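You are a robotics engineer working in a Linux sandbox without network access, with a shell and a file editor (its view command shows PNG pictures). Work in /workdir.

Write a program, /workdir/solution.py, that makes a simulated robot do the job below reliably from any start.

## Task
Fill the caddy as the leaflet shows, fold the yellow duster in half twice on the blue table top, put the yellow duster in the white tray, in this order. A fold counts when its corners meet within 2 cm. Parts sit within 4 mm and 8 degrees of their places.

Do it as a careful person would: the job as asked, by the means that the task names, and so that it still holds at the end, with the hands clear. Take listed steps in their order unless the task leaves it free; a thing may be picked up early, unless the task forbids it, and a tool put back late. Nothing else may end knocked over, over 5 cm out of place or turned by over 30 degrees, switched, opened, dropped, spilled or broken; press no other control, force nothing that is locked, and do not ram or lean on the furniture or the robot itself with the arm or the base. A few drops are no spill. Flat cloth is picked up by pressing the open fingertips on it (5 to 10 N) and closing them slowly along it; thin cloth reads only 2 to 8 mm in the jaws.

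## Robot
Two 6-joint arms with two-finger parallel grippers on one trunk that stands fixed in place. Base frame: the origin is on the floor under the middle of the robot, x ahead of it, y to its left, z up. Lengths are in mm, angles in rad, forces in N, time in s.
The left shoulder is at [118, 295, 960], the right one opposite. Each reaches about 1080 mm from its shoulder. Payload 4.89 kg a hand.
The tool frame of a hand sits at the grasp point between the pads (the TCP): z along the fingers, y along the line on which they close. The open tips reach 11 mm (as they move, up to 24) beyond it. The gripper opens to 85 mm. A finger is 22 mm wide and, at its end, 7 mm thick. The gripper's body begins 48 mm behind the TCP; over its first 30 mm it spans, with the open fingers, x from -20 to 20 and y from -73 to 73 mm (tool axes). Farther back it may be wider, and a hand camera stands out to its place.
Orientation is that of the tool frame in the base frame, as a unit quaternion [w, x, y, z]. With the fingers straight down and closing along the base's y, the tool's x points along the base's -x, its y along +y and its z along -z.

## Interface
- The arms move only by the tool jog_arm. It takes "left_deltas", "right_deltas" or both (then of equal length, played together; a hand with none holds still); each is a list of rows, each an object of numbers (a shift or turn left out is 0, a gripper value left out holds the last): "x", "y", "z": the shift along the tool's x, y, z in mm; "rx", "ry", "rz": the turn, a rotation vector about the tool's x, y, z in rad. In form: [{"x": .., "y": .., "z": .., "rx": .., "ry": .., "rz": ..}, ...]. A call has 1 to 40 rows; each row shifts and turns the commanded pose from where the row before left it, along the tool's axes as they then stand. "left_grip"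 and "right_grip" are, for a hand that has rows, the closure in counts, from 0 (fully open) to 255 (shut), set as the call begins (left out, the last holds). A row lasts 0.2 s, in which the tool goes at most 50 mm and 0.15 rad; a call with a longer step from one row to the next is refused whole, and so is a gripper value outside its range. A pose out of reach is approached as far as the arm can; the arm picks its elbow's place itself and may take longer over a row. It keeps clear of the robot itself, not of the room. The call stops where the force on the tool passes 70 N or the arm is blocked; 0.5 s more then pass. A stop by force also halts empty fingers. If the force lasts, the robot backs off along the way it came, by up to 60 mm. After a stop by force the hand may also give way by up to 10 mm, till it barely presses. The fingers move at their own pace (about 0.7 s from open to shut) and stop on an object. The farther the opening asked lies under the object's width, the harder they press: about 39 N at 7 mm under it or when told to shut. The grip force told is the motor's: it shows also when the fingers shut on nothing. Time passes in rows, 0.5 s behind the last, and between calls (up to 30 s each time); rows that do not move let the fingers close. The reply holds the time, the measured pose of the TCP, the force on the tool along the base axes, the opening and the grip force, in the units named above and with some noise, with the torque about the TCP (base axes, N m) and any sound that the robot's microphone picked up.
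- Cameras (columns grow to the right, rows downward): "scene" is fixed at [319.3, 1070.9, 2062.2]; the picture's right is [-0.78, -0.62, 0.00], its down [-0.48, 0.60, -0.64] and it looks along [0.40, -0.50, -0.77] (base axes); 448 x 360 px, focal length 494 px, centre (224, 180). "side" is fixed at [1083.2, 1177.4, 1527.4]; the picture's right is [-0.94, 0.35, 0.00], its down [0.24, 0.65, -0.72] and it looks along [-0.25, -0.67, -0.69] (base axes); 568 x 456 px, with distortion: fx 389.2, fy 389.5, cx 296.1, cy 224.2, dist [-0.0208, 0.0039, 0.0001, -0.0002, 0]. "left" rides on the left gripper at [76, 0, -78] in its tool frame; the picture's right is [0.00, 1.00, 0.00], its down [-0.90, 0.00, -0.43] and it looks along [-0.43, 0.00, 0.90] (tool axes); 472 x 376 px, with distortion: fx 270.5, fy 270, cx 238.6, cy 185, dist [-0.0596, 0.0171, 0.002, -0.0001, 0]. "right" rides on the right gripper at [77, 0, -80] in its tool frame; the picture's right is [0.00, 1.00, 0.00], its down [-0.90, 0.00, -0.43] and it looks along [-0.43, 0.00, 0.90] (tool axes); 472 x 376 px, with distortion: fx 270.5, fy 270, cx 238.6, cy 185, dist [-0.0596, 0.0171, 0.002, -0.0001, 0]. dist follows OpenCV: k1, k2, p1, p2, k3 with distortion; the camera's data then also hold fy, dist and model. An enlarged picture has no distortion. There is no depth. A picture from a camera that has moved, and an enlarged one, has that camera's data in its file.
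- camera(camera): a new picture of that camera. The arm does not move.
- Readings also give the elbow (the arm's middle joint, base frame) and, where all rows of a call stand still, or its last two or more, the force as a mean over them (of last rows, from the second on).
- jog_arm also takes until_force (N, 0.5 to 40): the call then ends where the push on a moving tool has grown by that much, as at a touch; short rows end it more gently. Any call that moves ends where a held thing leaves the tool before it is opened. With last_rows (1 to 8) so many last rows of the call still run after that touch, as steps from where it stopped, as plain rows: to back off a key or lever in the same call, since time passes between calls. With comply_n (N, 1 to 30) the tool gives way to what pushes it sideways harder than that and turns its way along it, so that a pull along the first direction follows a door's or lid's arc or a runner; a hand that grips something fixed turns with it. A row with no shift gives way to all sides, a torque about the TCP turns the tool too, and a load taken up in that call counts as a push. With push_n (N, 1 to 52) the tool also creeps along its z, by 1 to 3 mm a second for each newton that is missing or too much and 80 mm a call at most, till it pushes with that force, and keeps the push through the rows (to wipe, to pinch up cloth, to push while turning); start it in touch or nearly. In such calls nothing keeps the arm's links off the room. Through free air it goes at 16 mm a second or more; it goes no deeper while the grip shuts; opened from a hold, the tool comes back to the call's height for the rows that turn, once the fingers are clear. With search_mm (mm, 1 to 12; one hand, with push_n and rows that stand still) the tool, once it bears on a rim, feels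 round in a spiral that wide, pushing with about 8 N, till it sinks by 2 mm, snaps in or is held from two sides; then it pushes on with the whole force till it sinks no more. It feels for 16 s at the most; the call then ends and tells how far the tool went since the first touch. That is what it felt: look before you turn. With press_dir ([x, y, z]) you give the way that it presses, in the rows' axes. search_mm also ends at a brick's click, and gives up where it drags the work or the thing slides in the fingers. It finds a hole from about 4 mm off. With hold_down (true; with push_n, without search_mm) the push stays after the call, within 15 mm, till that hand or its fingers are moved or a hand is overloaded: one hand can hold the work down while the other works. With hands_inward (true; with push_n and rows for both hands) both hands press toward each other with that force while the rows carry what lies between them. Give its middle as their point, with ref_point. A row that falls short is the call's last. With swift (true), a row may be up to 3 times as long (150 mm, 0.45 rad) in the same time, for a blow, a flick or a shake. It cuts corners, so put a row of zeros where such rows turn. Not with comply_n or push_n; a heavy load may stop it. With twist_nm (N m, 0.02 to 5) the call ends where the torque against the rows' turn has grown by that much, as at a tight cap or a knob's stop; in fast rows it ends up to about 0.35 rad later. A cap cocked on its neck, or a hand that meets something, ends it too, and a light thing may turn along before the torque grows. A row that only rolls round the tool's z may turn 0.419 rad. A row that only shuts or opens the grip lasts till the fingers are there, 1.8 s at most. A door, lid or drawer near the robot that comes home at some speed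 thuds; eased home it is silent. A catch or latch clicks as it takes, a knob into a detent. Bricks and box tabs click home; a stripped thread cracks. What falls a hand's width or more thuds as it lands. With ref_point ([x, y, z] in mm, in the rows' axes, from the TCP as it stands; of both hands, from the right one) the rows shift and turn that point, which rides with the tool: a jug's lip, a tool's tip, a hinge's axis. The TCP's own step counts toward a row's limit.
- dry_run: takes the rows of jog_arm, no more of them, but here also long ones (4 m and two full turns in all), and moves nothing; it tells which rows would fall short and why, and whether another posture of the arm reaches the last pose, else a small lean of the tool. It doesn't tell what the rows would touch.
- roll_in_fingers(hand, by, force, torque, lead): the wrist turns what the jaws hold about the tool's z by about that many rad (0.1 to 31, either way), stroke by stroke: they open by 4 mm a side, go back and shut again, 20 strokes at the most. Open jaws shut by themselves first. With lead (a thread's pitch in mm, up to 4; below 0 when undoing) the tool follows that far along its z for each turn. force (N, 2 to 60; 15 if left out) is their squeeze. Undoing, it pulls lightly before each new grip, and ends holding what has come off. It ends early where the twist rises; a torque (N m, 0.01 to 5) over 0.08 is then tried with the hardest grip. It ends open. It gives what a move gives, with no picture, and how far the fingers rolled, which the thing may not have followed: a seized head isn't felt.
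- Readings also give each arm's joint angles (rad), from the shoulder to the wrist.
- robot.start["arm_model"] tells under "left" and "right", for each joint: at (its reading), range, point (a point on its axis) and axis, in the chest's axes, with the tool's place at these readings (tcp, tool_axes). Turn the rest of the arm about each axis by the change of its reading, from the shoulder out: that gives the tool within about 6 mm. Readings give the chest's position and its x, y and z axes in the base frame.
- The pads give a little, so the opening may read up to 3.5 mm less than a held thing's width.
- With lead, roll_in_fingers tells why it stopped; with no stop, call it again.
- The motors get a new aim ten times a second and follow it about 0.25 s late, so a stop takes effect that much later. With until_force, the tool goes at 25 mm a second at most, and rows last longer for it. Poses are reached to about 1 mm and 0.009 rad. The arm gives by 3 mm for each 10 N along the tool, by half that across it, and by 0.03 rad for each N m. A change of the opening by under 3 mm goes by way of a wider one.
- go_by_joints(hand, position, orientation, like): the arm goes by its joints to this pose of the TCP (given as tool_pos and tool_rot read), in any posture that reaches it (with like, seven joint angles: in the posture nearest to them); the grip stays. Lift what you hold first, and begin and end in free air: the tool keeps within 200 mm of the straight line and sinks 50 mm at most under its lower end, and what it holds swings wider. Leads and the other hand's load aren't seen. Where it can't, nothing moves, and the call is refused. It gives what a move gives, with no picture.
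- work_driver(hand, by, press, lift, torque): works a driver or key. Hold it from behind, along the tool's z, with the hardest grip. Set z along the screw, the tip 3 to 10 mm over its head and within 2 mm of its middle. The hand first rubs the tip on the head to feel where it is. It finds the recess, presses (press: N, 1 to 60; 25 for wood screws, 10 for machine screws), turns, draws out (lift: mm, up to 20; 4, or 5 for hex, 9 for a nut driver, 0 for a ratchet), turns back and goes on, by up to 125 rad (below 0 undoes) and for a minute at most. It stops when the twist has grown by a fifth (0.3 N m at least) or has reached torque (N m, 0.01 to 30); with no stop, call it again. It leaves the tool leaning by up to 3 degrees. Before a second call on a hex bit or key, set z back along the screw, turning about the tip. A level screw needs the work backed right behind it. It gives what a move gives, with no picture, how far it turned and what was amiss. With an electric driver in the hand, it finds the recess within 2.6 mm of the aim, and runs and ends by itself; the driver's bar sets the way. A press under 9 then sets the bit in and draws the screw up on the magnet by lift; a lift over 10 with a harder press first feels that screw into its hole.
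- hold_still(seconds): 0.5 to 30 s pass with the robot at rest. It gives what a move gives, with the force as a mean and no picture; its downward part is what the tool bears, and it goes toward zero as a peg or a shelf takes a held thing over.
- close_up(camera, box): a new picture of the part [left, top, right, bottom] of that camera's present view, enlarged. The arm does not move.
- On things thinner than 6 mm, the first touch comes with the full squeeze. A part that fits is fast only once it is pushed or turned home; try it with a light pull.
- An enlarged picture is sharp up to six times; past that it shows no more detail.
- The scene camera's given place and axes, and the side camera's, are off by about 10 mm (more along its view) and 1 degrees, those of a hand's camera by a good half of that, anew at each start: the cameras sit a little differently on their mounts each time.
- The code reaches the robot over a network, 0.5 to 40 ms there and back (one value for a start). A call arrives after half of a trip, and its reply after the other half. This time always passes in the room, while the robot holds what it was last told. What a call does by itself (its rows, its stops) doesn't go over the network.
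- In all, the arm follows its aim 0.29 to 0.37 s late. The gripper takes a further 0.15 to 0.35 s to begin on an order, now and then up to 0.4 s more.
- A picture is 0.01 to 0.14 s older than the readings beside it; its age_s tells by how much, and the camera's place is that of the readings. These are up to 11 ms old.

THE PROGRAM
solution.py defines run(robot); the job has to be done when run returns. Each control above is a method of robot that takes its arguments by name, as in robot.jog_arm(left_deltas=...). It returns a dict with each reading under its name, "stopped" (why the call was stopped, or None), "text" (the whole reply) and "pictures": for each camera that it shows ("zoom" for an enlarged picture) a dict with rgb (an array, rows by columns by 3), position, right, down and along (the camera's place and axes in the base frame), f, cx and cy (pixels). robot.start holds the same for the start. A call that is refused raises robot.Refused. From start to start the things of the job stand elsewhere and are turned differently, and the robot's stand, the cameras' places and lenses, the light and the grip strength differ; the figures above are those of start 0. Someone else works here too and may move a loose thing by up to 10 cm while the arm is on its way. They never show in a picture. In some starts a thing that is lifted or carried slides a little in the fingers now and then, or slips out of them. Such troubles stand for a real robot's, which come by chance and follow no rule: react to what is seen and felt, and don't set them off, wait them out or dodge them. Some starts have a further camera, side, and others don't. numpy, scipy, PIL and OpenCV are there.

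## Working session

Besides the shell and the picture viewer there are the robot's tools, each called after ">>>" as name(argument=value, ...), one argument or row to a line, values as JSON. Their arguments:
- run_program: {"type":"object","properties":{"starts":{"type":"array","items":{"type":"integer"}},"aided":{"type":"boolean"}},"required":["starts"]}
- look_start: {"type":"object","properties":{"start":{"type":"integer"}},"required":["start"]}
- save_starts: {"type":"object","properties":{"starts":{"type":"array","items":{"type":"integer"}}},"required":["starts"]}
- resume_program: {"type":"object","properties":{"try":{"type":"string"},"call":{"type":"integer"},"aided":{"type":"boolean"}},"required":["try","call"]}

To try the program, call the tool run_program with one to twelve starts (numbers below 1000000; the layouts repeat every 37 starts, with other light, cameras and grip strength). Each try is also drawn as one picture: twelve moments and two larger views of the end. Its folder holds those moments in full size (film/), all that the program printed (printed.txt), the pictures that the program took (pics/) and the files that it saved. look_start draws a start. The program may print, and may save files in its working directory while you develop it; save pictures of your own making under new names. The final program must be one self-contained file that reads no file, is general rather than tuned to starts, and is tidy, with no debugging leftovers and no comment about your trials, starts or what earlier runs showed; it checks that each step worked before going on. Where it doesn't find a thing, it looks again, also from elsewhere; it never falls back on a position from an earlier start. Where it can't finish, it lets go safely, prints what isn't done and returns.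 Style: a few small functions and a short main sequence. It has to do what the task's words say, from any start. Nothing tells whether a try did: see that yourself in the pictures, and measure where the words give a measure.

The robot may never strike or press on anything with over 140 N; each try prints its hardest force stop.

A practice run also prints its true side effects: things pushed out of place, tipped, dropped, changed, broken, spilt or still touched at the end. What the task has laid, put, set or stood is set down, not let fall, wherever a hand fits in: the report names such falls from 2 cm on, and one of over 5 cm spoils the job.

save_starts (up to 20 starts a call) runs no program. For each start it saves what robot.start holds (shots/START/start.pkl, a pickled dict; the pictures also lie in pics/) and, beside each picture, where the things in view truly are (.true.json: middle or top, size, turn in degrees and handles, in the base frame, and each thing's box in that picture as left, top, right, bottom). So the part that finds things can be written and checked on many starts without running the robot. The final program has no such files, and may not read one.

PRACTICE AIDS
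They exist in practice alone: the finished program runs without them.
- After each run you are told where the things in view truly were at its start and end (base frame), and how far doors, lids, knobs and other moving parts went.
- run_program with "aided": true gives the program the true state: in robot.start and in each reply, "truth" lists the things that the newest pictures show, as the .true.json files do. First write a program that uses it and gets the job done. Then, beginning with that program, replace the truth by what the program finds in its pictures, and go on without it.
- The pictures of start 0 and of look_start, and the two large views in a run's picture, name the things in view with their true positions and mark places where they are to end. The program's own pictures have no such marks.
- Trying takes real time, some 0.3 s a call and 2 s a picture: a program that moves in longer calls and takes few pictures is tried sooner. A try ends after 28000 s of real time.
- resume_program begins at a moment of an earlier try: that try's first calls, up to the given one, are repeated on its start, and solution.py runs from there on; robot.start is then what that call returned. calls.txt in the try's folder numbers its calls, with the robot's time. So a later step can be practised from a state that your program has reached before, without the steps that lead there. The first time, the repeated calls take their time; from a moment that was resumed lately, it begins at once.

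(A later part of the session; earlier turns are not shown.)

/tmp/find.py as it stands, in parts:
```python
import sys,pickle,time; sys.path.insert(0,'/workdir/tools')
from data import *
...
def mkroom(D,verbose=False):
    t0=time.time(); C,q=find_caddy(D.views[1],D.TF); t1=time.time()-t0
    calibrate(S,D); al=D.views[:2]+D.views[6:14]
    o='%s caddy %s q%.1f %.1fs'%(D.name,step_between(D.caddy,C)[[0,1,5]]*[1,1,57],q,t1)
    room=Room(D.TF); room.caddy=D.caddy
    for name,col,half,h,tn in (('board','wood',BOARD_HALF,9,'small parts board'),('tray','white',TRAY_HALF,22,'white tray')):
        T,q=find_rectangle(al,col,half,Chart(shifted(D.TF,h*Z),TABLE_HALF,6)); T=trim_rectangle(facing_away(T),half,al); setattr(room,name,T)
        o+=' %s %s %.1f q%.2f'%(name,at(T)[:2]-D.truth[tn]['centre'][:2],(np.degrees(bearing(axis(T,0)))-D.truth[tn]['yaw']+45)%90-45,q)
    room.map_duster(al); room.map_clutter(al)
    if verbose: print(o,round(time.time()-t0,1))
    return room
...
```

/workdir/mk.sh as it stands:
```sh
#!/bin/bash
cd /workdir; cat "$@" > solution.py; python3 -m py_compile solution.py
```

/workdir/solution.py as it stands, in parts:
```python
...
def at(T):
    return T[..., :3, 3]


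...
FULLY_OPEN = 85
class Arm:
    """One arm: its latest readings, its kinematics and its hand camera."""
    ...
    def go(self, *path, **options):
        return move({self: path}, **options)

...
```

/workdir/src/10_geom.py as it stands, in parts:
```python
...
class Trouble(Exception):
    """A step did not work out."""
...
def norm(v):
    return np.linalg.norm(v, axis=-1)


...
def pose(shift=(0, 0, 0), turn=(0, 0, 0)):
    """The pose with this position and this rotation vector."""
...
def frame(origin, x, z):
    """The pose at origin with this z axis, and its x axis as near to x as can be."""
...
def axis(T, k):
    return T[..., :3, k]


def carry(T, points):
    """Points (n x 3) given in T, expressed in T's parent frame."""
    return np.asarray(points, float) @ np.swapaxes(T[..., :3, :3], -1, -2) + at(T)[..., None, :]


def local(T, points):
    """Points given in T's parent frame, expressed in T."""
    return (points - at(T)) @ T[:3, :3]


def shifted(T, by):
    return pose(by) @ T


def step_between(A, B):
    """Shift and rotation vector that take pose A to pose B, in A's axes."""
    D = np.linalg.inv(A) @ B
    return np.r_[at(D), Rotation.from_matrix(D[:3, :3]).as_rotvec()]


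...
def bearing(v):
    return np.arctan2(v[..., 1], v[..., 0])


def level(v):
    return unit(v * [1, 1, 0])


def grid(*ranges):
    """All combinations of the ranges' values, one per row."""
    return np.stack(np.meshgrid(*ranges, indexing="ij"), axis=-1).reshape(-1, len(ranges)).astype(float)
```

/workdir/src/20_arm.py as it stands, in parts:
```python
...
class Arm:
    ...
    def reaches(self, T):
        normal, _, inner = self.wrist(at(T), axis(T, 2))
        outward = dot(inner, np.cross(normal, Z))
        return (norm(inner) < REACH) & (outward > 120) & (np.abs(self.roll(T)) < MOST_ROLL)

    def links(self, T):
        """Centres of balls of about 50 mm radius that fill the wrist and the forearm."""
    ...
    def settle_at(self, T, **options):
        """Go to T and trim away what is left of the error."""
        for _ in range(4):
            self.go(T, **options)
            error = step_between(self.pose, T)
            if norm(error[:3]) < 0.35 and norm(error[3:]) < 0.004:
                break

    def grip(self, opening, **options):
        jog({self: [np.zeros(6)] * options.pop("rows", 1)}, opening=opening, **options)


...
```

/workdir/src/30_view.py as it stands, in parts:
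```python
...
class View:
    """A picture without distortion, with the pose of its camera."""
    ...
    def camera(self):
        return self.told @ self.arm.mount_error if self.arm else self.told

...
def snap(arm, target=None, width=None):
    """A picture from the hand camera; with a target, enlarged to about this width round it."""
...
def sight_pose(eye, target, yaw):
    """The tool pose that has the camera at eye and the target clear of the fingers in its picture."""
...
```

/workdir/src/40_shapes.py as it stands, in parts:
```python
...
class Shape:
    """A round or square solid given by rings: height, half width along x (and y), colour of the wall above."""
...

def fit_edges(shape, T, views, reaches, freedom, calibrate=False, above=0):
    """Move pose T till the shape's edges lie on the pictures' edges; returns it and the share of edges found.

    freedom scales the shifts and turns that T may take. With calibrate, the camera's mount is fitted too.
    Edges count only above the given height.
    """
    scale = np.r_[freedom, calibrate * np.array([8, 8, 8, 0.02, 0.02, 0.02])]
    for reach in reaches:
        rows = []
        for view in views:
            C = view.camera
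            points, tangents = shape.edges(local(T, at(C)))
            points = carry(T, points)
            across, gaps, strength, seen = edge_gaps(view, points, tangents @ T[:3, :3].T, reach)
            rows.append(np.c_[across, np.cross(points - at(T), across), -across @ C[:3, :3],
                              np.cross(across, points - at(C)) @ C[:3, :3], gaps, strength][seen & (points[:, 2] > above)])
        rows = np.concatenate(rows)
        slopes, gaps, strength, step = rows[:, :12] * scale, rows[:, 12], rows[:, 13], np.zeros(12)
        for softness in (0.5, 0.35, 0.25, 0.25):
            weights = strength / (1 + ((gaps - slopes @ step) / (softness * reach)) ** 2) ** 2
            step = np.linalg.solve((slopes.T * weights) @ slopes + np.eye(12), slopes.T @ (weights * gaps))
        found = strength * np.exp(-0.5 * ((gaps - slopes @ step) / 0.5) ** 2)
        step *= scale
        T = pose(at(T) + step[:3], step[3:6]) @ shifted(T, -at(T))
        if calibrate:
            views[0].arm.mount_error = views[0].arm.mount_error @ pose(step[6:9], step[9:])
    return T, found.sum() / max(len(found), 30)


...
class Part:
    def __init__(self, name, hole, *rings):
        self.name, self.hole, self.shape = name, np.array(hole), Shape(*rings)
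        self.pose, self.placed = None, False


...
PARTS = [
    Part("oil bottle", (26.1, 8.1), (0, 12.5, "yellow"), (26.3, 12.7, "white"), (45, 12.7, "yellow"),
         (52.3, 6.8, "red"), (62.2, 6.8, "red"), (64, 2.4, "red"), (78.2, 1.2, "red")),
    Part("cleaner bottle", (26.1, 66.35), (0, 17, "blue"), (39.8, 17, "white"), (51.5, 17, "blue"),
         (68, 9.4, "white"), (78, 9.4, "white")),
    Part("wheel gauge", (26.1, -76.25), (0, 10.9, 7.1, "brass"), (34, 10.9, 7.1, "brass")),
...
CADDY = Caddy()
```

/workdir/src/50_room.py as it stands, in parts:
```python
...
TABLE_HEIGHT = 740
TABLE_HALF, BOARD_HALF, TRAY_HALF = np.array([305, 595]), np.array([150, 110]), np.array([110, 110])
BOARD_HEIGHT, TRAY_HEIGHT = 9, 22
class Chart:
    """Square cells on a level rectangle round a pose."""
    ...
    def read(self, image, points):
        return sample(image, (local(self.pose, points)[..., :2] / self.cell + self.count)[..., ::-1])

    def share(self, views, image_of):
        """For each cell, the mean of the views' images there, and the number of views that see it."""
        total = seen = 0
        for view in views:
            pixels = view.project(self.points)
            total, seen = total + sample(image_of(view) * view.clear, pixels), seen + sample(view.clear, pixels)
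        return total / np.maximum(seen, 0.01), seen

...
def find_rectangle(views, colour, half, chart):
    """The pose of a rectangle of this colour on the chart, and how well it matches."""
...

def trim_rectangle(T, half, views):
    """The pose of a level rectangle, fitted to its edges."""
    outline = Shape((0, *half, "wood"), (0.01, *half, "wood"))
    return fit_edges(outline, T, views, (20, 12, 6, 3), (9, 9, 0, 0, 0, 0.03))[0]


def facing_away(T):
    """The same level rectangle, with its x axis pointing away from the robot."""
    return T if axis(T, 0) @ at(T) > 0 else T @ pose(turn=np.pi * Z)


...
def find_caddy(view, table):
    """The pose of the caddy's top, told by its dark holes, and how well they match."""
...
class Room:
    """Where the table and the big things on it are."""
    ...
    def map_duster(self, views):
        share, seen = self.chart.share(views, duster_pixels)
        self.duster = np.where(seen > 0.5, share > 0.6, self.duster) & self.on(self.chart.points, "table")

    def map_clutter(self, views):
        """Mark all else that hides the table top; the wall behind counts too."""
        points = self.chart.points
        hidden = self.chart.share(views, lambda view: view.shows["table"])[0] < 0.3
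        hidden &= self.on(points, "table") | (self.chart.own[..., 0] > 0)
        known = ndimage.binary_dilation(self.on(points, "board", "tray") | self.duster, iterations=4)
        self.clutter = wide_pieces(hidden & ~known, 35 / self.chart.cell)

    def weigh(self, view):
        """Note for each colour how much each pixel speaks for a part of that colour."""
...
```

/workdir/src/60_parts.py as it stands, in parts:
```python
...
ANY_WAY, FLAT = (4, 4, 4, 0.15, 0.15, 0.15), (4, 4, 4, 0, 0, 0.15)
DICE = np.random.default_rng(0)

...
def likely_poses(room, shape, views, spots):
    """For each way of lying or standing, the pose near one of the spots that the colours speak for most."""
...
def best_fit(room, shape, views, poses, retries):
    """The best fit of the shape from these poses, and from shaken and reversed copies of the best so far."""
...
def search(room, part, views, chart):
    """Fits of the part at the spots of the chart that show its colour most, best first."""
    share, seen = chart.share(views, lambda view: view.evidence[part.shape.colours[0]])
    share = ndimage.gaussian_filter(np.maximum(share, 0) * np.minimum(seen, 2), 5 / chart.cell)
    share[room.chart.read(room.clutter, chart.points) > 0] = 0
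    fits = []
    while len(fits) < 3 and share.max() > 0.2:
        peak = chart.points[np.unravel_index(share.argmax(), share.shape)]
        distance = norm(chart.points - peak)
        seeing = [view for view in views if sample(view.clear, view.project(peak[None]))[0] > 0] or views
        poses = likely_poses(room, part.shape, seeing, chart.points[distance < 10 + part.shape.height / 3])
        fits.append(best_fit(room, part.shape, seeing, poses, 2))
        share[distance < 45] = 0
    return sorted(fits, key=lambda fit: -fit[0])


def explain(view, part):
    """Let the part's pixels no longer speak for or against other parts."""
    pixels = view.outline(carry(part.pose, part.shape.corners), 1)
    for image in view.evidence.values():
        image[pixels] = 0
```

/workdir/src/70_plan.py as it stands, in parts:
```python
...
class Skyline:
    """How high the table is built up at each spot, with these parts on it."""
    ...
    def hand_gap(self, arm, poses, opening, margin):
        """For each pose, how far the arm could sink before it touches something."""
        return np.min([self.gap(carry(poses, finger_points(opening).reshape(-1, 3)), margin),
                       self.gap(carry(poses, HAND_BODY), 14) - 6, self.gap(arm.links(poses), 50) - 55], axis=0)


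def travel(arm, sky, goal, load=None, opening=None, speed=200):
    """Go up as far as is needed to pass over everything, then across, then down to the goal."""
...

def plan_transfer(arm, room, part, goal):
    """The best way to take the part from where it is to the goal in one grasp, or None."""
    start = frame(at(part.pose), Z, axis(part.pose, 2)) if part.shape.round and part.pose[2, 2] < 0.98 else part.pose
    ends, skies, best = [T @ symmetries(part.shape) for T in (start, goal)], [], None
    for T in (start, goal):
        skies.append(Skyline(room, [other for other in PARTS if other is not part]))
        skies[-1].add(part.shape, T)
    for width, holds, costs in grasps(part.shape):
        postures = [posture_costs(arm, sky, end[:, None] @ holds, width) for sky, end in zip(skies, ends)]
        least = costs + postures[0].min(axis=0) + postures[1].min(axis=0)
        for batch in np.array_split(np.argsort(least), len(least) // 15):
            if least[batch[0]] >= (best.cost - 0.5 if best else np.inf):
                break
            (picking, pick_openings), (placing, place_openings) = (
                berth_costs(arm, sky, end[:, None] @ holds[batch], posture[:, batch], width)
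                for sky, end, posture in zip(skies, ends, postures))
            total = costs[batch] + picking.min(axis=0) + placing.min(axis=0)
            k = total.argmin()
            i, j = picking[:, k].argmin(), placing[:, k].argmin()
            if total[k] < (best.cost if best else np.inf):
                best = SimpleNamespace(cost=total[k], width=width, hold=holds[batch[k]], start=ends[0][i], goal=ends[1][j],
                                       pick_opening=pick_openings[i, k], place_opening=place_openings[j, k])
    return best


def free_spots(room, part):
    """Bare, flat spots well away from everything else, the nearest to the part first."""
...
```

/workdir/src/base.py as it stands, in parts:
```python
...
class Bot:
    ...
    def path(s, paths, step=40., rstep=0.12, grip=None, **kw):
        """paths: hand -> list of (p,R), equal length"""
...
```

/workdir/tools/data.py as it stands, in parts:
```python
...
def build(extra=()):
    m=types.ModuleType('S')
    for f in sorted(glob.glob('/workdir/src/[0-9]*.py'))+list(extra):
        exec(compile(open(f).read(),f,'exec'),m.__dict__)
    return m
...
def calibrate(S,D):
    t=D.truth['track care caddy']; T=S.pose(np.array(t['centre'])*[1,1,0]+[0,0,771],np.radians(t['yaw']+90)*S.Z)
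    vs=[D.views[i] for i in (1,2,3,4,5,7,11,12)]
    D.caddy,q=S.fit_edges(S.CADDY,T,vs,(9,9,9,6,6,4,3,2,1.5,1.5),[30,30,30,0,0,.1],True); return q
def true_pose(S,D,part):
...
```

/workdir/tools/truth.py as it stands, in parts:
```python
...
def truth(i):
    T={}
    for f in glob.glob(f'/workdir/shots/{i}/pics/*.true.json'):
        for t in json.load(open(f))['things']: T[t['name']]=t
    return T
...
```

```bash
cd /workdir && python3 - <<'E'
s=open('src/40_shapes.py').read()
s=s.replace("def fit_edges(shape, T, views, reaches, freedom, calibrate=False, above=0):","def fit_edges(shape, T, views, reaches, freedom, axes=np.eye(3), calibrate=False, above=0):")
s=s.replace("freedom scales the shifts and turns that T may take. With calibrate, the camera's mount is fitted too.\n    Edges count only above the given height.","freedom scales the shifts and turns along the axes that T may take. With calibrate, the camera's mount is\n    fitted too. Edges count only above the given height.")
s=s.replace("np.c_[across, np.cross(points - at(T), across), -across","np.c_[across @ axes, np.cross(points - at(T), across) @ axes, -across")
s=s.replace("T = pose(at(T) + step[:3], step[3:6]) @","T = pose(at(T) + axes @ step[:3], axes @ step[3:6]) @")
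s=s.replace("self.pose, self.placed = None, False","self.pose, self.placed, self.false_leads = None, False, []")
s+='''
'''
open('src/40_shapes.py','w').write(s.rstrip()+'\n\n\n')
s=open('tools/data.py').read()
s=s.replace("[30,30,30,0,0,.1],True)","[30,30,30,0,0,.1],calibrate=True)")
open('tools/data.py','w').write(s)
s=open('src/60_parts.py').read()
s=s.replace("    fits = []\n    while len(fits) < 3","    for lead in part.false_leads:\n        share[norm(chart.points - lead) < 25] = 0\n    fits = []\n    while len(fits) < 3")
s=s.replace("def explain(view, part):",'''def middle_of(part):
    return carry(part.pose, [Z * part.shape.height / 2])[0]


def explain(view, part):''')
open('src/60_parts.py','w').write(s)
E
cat > src/75_look.py <<'E'


# ---------------------------------------------------------------- looking round

def look(arm, table, target, offset, turn=0, width=None, sky=None):
    """A picture of the target from this offset in the table's axes, or from as near to there as the arm gets."""
    eye = target + table[:3, :3] @ offset
    for _ in range(50):
        T = sight_pose(eye, target, bearing(axis(table, 0)) + turn)
        if not arm.reaches(T):
            eye = eye + 15 * level(arm.shoulder - eye)
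        elif sky and sky.hand_gap(arm, T, FULLY_OPEN, 12) < 20:
            eye = eye + 15 * Z
        else:
            break
    if sky:
        travel(arm, sky, T, speed=240)
    else:
        arm.go(T, speed=240)
    return snap(arm, target if width else None, width)


def park(arm):
    arm.go(frame(np.array([440, 450 * arm.side, 1100]), -X, -Z), speed=240)


def find_table(robot, arms):
    """The table's rough pose from the fixed cameras; if they don't show it, again with the arms drawn back."""
    pictures = robot.start["pictures"]
    names = [name for name in pictures if name not in ("left", "right")]
    for _ in range(2):
        in_the_way = np.concatenate([arm.links(arm.pose) for arm in arms])
        views = [View(pictures[name], in_the_way=in_the_way) for name in names]
        table, match = find_rectangle(views, "table", TABLE_HALF + 20, Chart(pose((600, 0, TABLE_HEIGHT)), (1300, 1500), 20))
        if match > 0.2:
            return facing_away(table)
        for arm in arms:
            park(arm)
        pictures = {name: robot.camera(camera=name)["pictures"][name] for name in names}
    raise Trouble("the blue table was not found")


def overview(arm, table):
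    """Pictures of the whole table from high up, and the pose of the caddy in them."""
    views = []
    for x, ys in ((-150, (-390, -130, 130, 390)), (-50, (260, 0, -260))):
        views += [look(arm, table, carry(table, [(x, y, 0)])[0], (-130, 0, 470)) for y in ys]
        finds = [find_caddy(view, table) for view in views[-len(ys):] if view.shows["wood"].mean() > 0.04]
        caddy, match = max(finds, key=lambda find: find[1], default=(None, 0))
        if match > 22:
            return views, caddy
    raise Trouble("the caddy was not found")


def explore(arm, table):
    """Calibrate the hand's camera on the caddy's holes, and find the big things on the table."""
    views, caddy = overview(arm, table)
    stands = (((-30, 110, 270), -1.3), ((-10, 0, 290), 0), ((-30, -110, 270), 1.3), ((-150, 0, 250), 0))
    near = [look(arm, caddy, at(caddy), offset, turn, 190) for offset, turn in stands]
    views += [look(arm, caddy, carry(caddy, [(-40, y, 0)])[0], (-30, 0, 300)) for y in (-130, 130)]
    caddy, edges = fit_edges(CADDY, caddy, near + views, (12, 12, 9, 9, 6, 6, 4, 3, 2, 1.5, 1.5), (30, 30, 30, 0, 0, 0.1), calibrate=True)
    if fit_edges(CADDY, caddy, near, (1.5,), np.zeros(6))[1] < 0.5:
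        raise Trouble("the camera could not be calibrated on the caddy")
    table = shifted(table, (at(caddy)[2] - CADDY.height - BOARD_HEIGHT - at(table)[2]) * Z)
    room = Room(locate(views, "table", TABLE_HALF, Chart(table, TABLE_HALF + 200, 10)))
    room.caddy = caddy
    room.board = locate(views, "wood", BOARD_HALF, Chart(shifted(room.table, BOARD_HEIGHT * Z), TABLE_HALF, 6))
    room.tray = locate(views, "white", TRAY_HALF, Chart(shifted(room.table, TRAY_HEIGHT * Z), TABLE_HALF, 6))
    room.map_duster(views)
    room.map_clutter(views)
    return room


def survey(arm, room, whole_table=False):
    """Look over the board and its surroundings, or over the whole table, and find the parts that are still loose."""
    sky, y = Skyline(room, PARTS), local(room.table, at(room.board))[1]
    front, back = (np.arange(-450, 460, 180), np.arange(450, -460, -225)) if whole_table else (y + np.arange(-300, 190, 160), y + np.arange(180, -230, -200))
    views = [look(arm, room.table, carry(room.table, [(x, y, 0)])[0], (lean, 0, 320), sky=sky)
             for x, lean, row in ((-200, -110, front), (-100 + 60 * whole_table, -10, back)) for y in row]
    room.map_duster(views)
    for view in views:
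        room.weigh(view)
    chart = Chart(shifted(room.table, 18 * Z), TABLE_HALF + 15, 3)
    for part in sorted(PARTS, key=lambda part: (not part.placed, PLAINEST_FIRST.index(part.shape.colours[0]))):
        if not part.placed:
            fits = search(room, part, views, chart)
            part.pose = fits[0][2] if fits else None
        for view in views if part.pose is not None else ():
            explain(view, part)


def inspect(arm, room, part):
    """Take two enlarged pictures of the part and fit its pose to them; returns the pictures."""
    sky, middle, width = Skyline(room, PARTS), middle_of(part), 55 + 0.7 * part.shape.height
    views = []
    for offset in ((-90, 70, 220), (10, -70, 230), (-100, -50, 210)):
        views.append(look(arm, room.table, middle, offset, width=width, sky=sky))
        room.weigh(views[-1])
        if len(views) > 1:
            spots = middle + grid(range(-15, 16, 3), range(-15, 16, 3), [0])
            _, edges, T = best_fit(room, part.shape, views, [part.pose, *likely_poses(room, part.shape, views, spots)], 12)
            if edges > 0.56:
                part.pose = T
                return views
    part.false_leads.append(middle)
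    raise Trouble(f"the {part.name} is not where it seemed to be")
E
cat > src/80_caddy.py <<'E'


# ---------------------------------------------------------------- filling the caddy

def pick(arm, room, part, plan, views):
    """Look once more from just above the part, then take it."""
    travel(arm, Skyline(room, PARTS), shifted(plan.start @ plan.hold, HOVER * Z), opening=plan.pick_opening)
    view = snap(arm, middle_of(part), 40 + part.shape.height)
    seen, edges = fit_edges(part.shape, plan.start, [view], (3, 2, 1.5), (2, 2, 0, 0, 0, 0.05))
    if edges < 0.35 or norm(at(seen) - at(plan.start)) > 3:
        raise Trouble(f"the {part.name} has moved")
    target = fit_edges(part.shape, plan.start, views + [view], (2, 1.5), FLAT)[0] @ plan.hold
    arm.settle_at(shifted(target, HOVER * Z))
    if arm.go(target, until_force=6) and at(arm.pose)[2] > at(target)[2] + 2:
        raise Trouble(f"the fingers met something on their way to the {part.name}")
    arm.settle_at(target)
    part.pose = None
    arm.grip(0)
    if abs(arm.opening + 1.5 - plan.width) > 4:
        raise Trouble(f"the fingers did not close on the {part.name}")


def seen_hold(arm, part, hold):
    """The tool's pose on the held part as the hand's camera shows it, since the part may have slid."""
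    shape, tool = part.shape, arm.pose
    view = snap(arm, carry(tool @ np.linalg.inv(hold), [Z * shape.height / 2])[0], 25 + shape.height)
    fits = []
    for x, z, turn in [(0, 0, 0), *grid([-5, 0, 5], [0, 6, 12], [-0.15, 0, 0.15])]:
        slid = tool @ pose((x, 0, z), turn * Y) @ np.linalg.inv(hold)
        T, edges = fit_edges(shape, slid, [view], (4, 3, 2, 1, 1), (3, 0.3, 3, 0, 0.1, 0), tool[:3, :3])
        fits.append((edges * (1.1 if norm(step_between(T, tool @ np.linalg.inv(hold))[:3]) < 2 else 1), T))
    edges, T = max(fits, key=lambda fit: fit[0])
    return np.linalg.inv(T) @ tool if edges > 0.45 else hold


def set_down(arm, room, part, plan, depth):
    """Carry the held part to its goal, which lies this deep in a hole, and let go of it there."""
    load = carry(np.linalg.inv(plan.hold), part.shape.skin[:400])
    travel(arm, Skyline(room, PARTS), shifted(plan.goal @ plan.hold, (depth + 18) * Z), load)
    for attempt in range(3):
        plan.hold = seen_hold(arm, part, plan.hold)
        target = plan.goal @ plan.hold
        arm.settle_at(shifted(target, (depth + 6) * Z))
        arm.go(shifted(target, -6 * Z), until_force=5)
        if depth and at(arm.pose)[2] > at(target)[2] + depth / 2:
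            arm.grip(None, push_n=10, search_mm=4, press_dir=(-arm.pose[2, :3]).tolist())
        if at(arm.pose)[2] < at(target)[2] + max(depth / 2, 6):
            break
        arm.go(shifted(arm.pose, 15 * Z))
    else:
        raise Trouble(f"the {part.name} does not go into its place")
    arm.grip(plan.place_opening)
    part.pose = plan.goal
    arm.go(shifted(arm.pose, HOVER * Z), speed=100)


def seated(arm, room, part):
    """Whether the part is seen to sit in its hole."""
    top = carry(part.pose, [Z * (part.shape.height + CADDY.depth) / 2])[0]
    view = snap(arm, top, 30 + part.shape.height)
    T, edges = fit_edges(part.shape, part.pose, [view], (3, 2, 1.5), (1, 1, 1, 0.03, 0.03, 0.03), above=at(room.caddy)[2] + 1)
    error = step_between(part.pose, T)
    return edges > 0.4 and norm(error[:3]) < 3.5 and norm(error[3:5]) < 0.12


def hole_of(room, part):
    return room.caddy @ pose(np.r_[part.hole, -CADDY.depth])


def plan_aside(arm, room, part):
    """The best way to stand the part on a free spot, or None."""
    spots = free_spots(room, part)
    plans = (plan_transfer(arm, room, part, pose(spot, turn * Z) @ shifted(room.caddy, -at(room.caddy)))
             for spot in spots[:40:13] for turn in ((0,) if part.shape.round else (0, np.pi / 2)))
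    return next(filter(None, plans), None)


def advance(arm, room, part):
    """Put the part in its hole or, where that takes more than one grasp, get one step nearer to it."""
    views = inspect(arm, room, part)
    plan = plan_transfer(arm, room, part, hole_of(room, part))
    if plan and (plan.cost < 9 or part.pose[2, 2] > 0.7):
        pick(arm, room, part, plan, views)
        set_down(arm, room, part, plan, CADDY.depth)
        part.placed = seated(arm, room, part)
        if not part.placed:
            raise Trouble(f"the {part.name} does not sit in its hole")
        return
    plan = plan_aside(arm, room, part)
    if not plan:
        raise Trouble(f"the {part.name} cannot be got at")
    pick(arm, room, part, plan, views)
    set_down(arm, room, part, plan, 0)


def back_off(arm):
    """Open a hand that holds nothing, and raise it."""
    arm.grip(arm.opening + 8)
    arm.go(shifted(arm.pose, 60 * Z), speed=100)


def fill_caddy(arm, room):
    survey(arm, room)
    for part in PARTS:
        for attempt in range(4):
            try:
                if part.pose is None:
                    raise Trouble(f"the {part.name} is not in sight")
                advance(arm, room, part)
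            except Trouble as trouble:
                print(trouble)
                back_off(arm)
                survey(arm, room)
            if part.placed:
                break
        else:
            print(f"the {part.name} is not in the caddy")
E
cat > src/99_main.py <<'E'


def run(robot):
    readings = dict(robot.start)
    arms = [Arm(robot, name, readings) for name in ("left", "right")]
    table = find_table(robot, arms)
    main, helper = sorted(arms, key=lambda arm: norm(arm.shoulder - at(table)))
    park(helper)
    room = explore(main, table)
    fill_caddy(main, room)
E
python3 - <<'E'
s=open('/workdir/src/50_room.py').read()
a=s.index('def trim_rectangle'); b=s.index('def facing_away')
s=s[:a]+'''def locate(views, colour, half, chart):
    """The pose of a level rectangle of this colour, fitted to its edges."""
    T, match = find_rectangle(views, colour, half, chart)
    if match < 0.2:
        raise Trouble(f"no {colour} rectangle was found")
    outline = Shape((0, *half, colour), (0.01, *half, colour))
    return fit_edges(outline, facing_away(T), views, (20, 20, 12, 6, 3), (9, 9, 0, 0, 0, 0.03))[0]


'''+s[b:]
open('/workdir/src/50_room.py','w').write(s)
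s=open('/workdir/src/60_parts.py').read()
s=s.replace("DICE = np",'PLAINEST_FIRST = ("blue", "pink", "yellow", "black", "orange", "white", "brass")\nDICE = np')
open('/workdir/src/60_parts.py','w').write(s)
s=open('/tmp/find.py').read()
s=s.replace("T,q=find_rectangle(al,col,half,Chart(shifted(D.TF,h*Z),TABLE_HALF,6)); T=trim_rectangle(facing_away(T),half,al)","q=0;T=locate(al,col,half,Chart(shifted(D.TF,h*Z),TABLE_HALF,6))")
open('/tmp/find.py','w').write(s)
E
cat > dev.py <<'E'


# ======== development harness (not part of the final program)
import pickle, time, traceback, builtins, functools
_run = run
np.set_printoptions(suppress=True, precision=1, linewidth=200)
class _Rec:
    def __init__(s, robot):
        s.robot, s.Refused, s.start, s.calls, s.truth, s.t = robot, robot.Refused, robot.start, [], {}, 0
        s.f = open('rec.pkl', 'wb') if not hasattr(robot, 'replay') else None
        s.keep('start', {}, robot.start)
    def keep(s, name, k, r):
        s.calls.append(name); s.t = r.get('time_s', s.t)
        for t in r.get('truth') or []: s.truth[t['name']] = t
        if s.f:
            r = dict(r); r['pictures'] = {n: dict(p, rgb=cv2.imencode('.png', p['rgb'])[1]) for n, p in (r.get('pictures') or {}).items()}
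            pickle.dump((name, k, r), s.f); s.f.flush()
    def __getattr__(s, name):
        def call(**k):
            try: r = getattr(s.robot, name)(**k)
            except s.Refused as e:
                s.keep(name, k, {'refused': str(e)}); raise
            s.keep(name, k, r); return r
        return call
_R = None; _L = None
def log(*a):
    _L.write('%5.0f #%d ' % (_R.t, len(_R.calls) - 1) + ' '.join(('%.2f' % x) if isinstance(x, float) else str(x) for x in a) + '\n'); _L.flush()
def print(*a): log('!!', *a)
def _err(part, T=None):
    T = part.pose if T is None else T; t = _R.truth.get(part.name)
    if T is None or not t: return '-'
    c = carry(T, [[0, 0, part.shape.height / 2]])[0]; tilt = np.degrees(np.arccos(np.clip(T[2, 2], -1, 1)))
    return '%s/%.0f(%d)' % (c - t['centre'] if norm(c - t['centre']) > 1.8 else 'ok', tilt, t['tilt'])
def _after(name, f):
    g = globals()[name]
    @functools.wraps(g)
    def h(*a, **k):
        r = g(*a, **k); f(r, *a, **k); return r
    globals()[name] = h
_after('explore', lambda r, arm, t: log('room', at(r.table), np.degrees(bearing(axis(r.table, 0))), 'caddy', at(r.caddy) - _R.truth.get('track care caddy', {}).get('centre', 0), 'mount', at(arm.mount_error)))
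_after('survey', lambda r, *a, **k: log('survey', *[p.name.replace('wheel ', '')[:4] + ':' + _err(p) for p in PARTS if not p.placed]))
_after('inspect', lambda r, arm, room, p: log('inspect', p.name, len(r), _err(p)))
_after('plan_transfer', lambda r, *a: log('plan', *([r.cost, 'tilts', int(np.degrees(np.arccos(-(r.start @ r.hold)[2, 2]))), int(np.degrees(np.arccos(-(r.goal @ r.hold)[2, 2]))), 'open', r.pick_opening, r.place_opening] if r else [None])))
_after('pick', lambda r, arm, *a: log('picked', arm.opening))
_after('seen_hold', lambda r, arm, p, hold: log('hold', step_between(r, hold) * [1, 1, 1, 57, 57, 57], 'kept' if r is hold else '', 'true', _err(p, arm.pose @ np.linalg.inv(r))))
_after('seated', lambda r, arm, room, p: log('seated', r, _err(p)))
def run(robot):
    global _R, _L
    _L = open('log.txt' if not hasattr(robot, 'replay') else '/tmp/replay_log.txt', 'w'); _R = _Rec(robot)
    try: _run(_R)
    except Exception:
        log(traceback.format_exc()[-900:])
        if hasattr(robot, 'replay'): raise
    log('end, cpu', time.process_time())
E
cat > tools/replay.py <<'E'
"""replay(dir, hook): run the current sources offline on a try's recorded replies."""
import sys; sys.path.insert(0,'/workdir/tools')
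from data import *
class Stop(BaseException): pass
def records(d):
    f=open(d+'/rec.pkl','rb'); out=[]
    while True:
        try: out.append(pickle.load(f))
        except Exception: return out
def decode(r):
    r=dict(r); r['pictures']={n:dict(p,rgb=cv2.imdecode(p['rgb'],1)) for n,p in r['pictures'].items()}; return r
class Replay:
    replay=True
    class Refused(Exception): pass
    def __init__(s,d,until=None): s.recs=records(d); s.start=decode(s.recs[0][2]); s.k=0; s.until=until
    def __getattr__(s,name):
        def call(**k):
            s.k+=1
            if s.k>=len(s.recs) or (s.until and s.k>s.until): raise Stop()
            n,_,r=s.recs[s.k]
            if n!=name: print('diverged at',s.k,n,name); raise Stop()
            if 'refused' in r: raise s.Refused(r['refused'])
            return decode(r)
        return call
def trydir(n):
    return sorted(glob.glob(f'/workdir/runs/*_start{n}'))[-1] if isinstance(n,int) else n
def replay(n,until=None,S=None):
    """returns the module and the locals of each frame at the stop"""
    d=trydir(n); S=S or build(['/workdir/dev.py']); fr={}
    try: S.run(Replay(d,until))
    except BaseException as e:
        if not isinstance(e,Stop): import traceback; traceback.print_exc()
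        tb=e.__traceback__
        while tb: fr[tb.tb_frame.f_code.co_name]=types.SimpleNamespace(**tb.tb_frame.f_locals); tb=tb.tb_next
    return S,fr
E
./mk.sh src/[0-9]*.py dev.py && python3 - <<'E'
import sys; sys.path.insert(0,'/workdir/tools')
from data import *
S=build(); print([ (p.name,p.shape.colours[0]) for p in S.PARTS])
E
```

```text
[('oil bottle', np.str_('yellow')), ('cleaner bottle', np.str_('blue')), ('wheel gauge', np.str_('brass')), ('graphite tube', np.str_('black')), ('grease pot', np.str_('white')), ('wheel brush', np.str_('orange')), ('abrasive block', np.str_('pink'))]
```

```bash
cd /workdir && ls && ls src runs | head -80 && wc -l src/*.py dev.py solution.py
```

```text
__pycache__
dev.py
exp.py
mk.sh
pics
runs
shots
solution.py
src
start0
tools
view
runs:
002_start1
004_start0
005_start13
006_start14
006_start3
006_start34
007_start2
007_start20
007_start22
007_start28
007_start6
008_start20
009_start20
010_start20
011_start34
012_start34
013_start37
013_start42
013_start43
013_start45
013_start46
013_start49
013_start54
013_start58
013_start60
013_start63
013_start69
013_start70

src:
10_geom.py
20_arm.py
30_view.py
40_shapes.py
50_room.py
60_parts.py
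70_plan.py
75_look.py
80_caddy.py
99_main.py
base.py
kin0.py
    96 src/10_geom.py
   150 src/20_arm.py
   106 src/30_view.py
   142 src/40_shapes.py
   154 src/50_room.py
   100 src/60_parts.py
   139 src/70_plan.py
   106 src/75_look.py
   117 src/80_caddy.py
    10 src/99_main.py
    84 src/base.py
    99 src/kin0.py
    54 dev.py
  1174 solution.py
  2531 total
```

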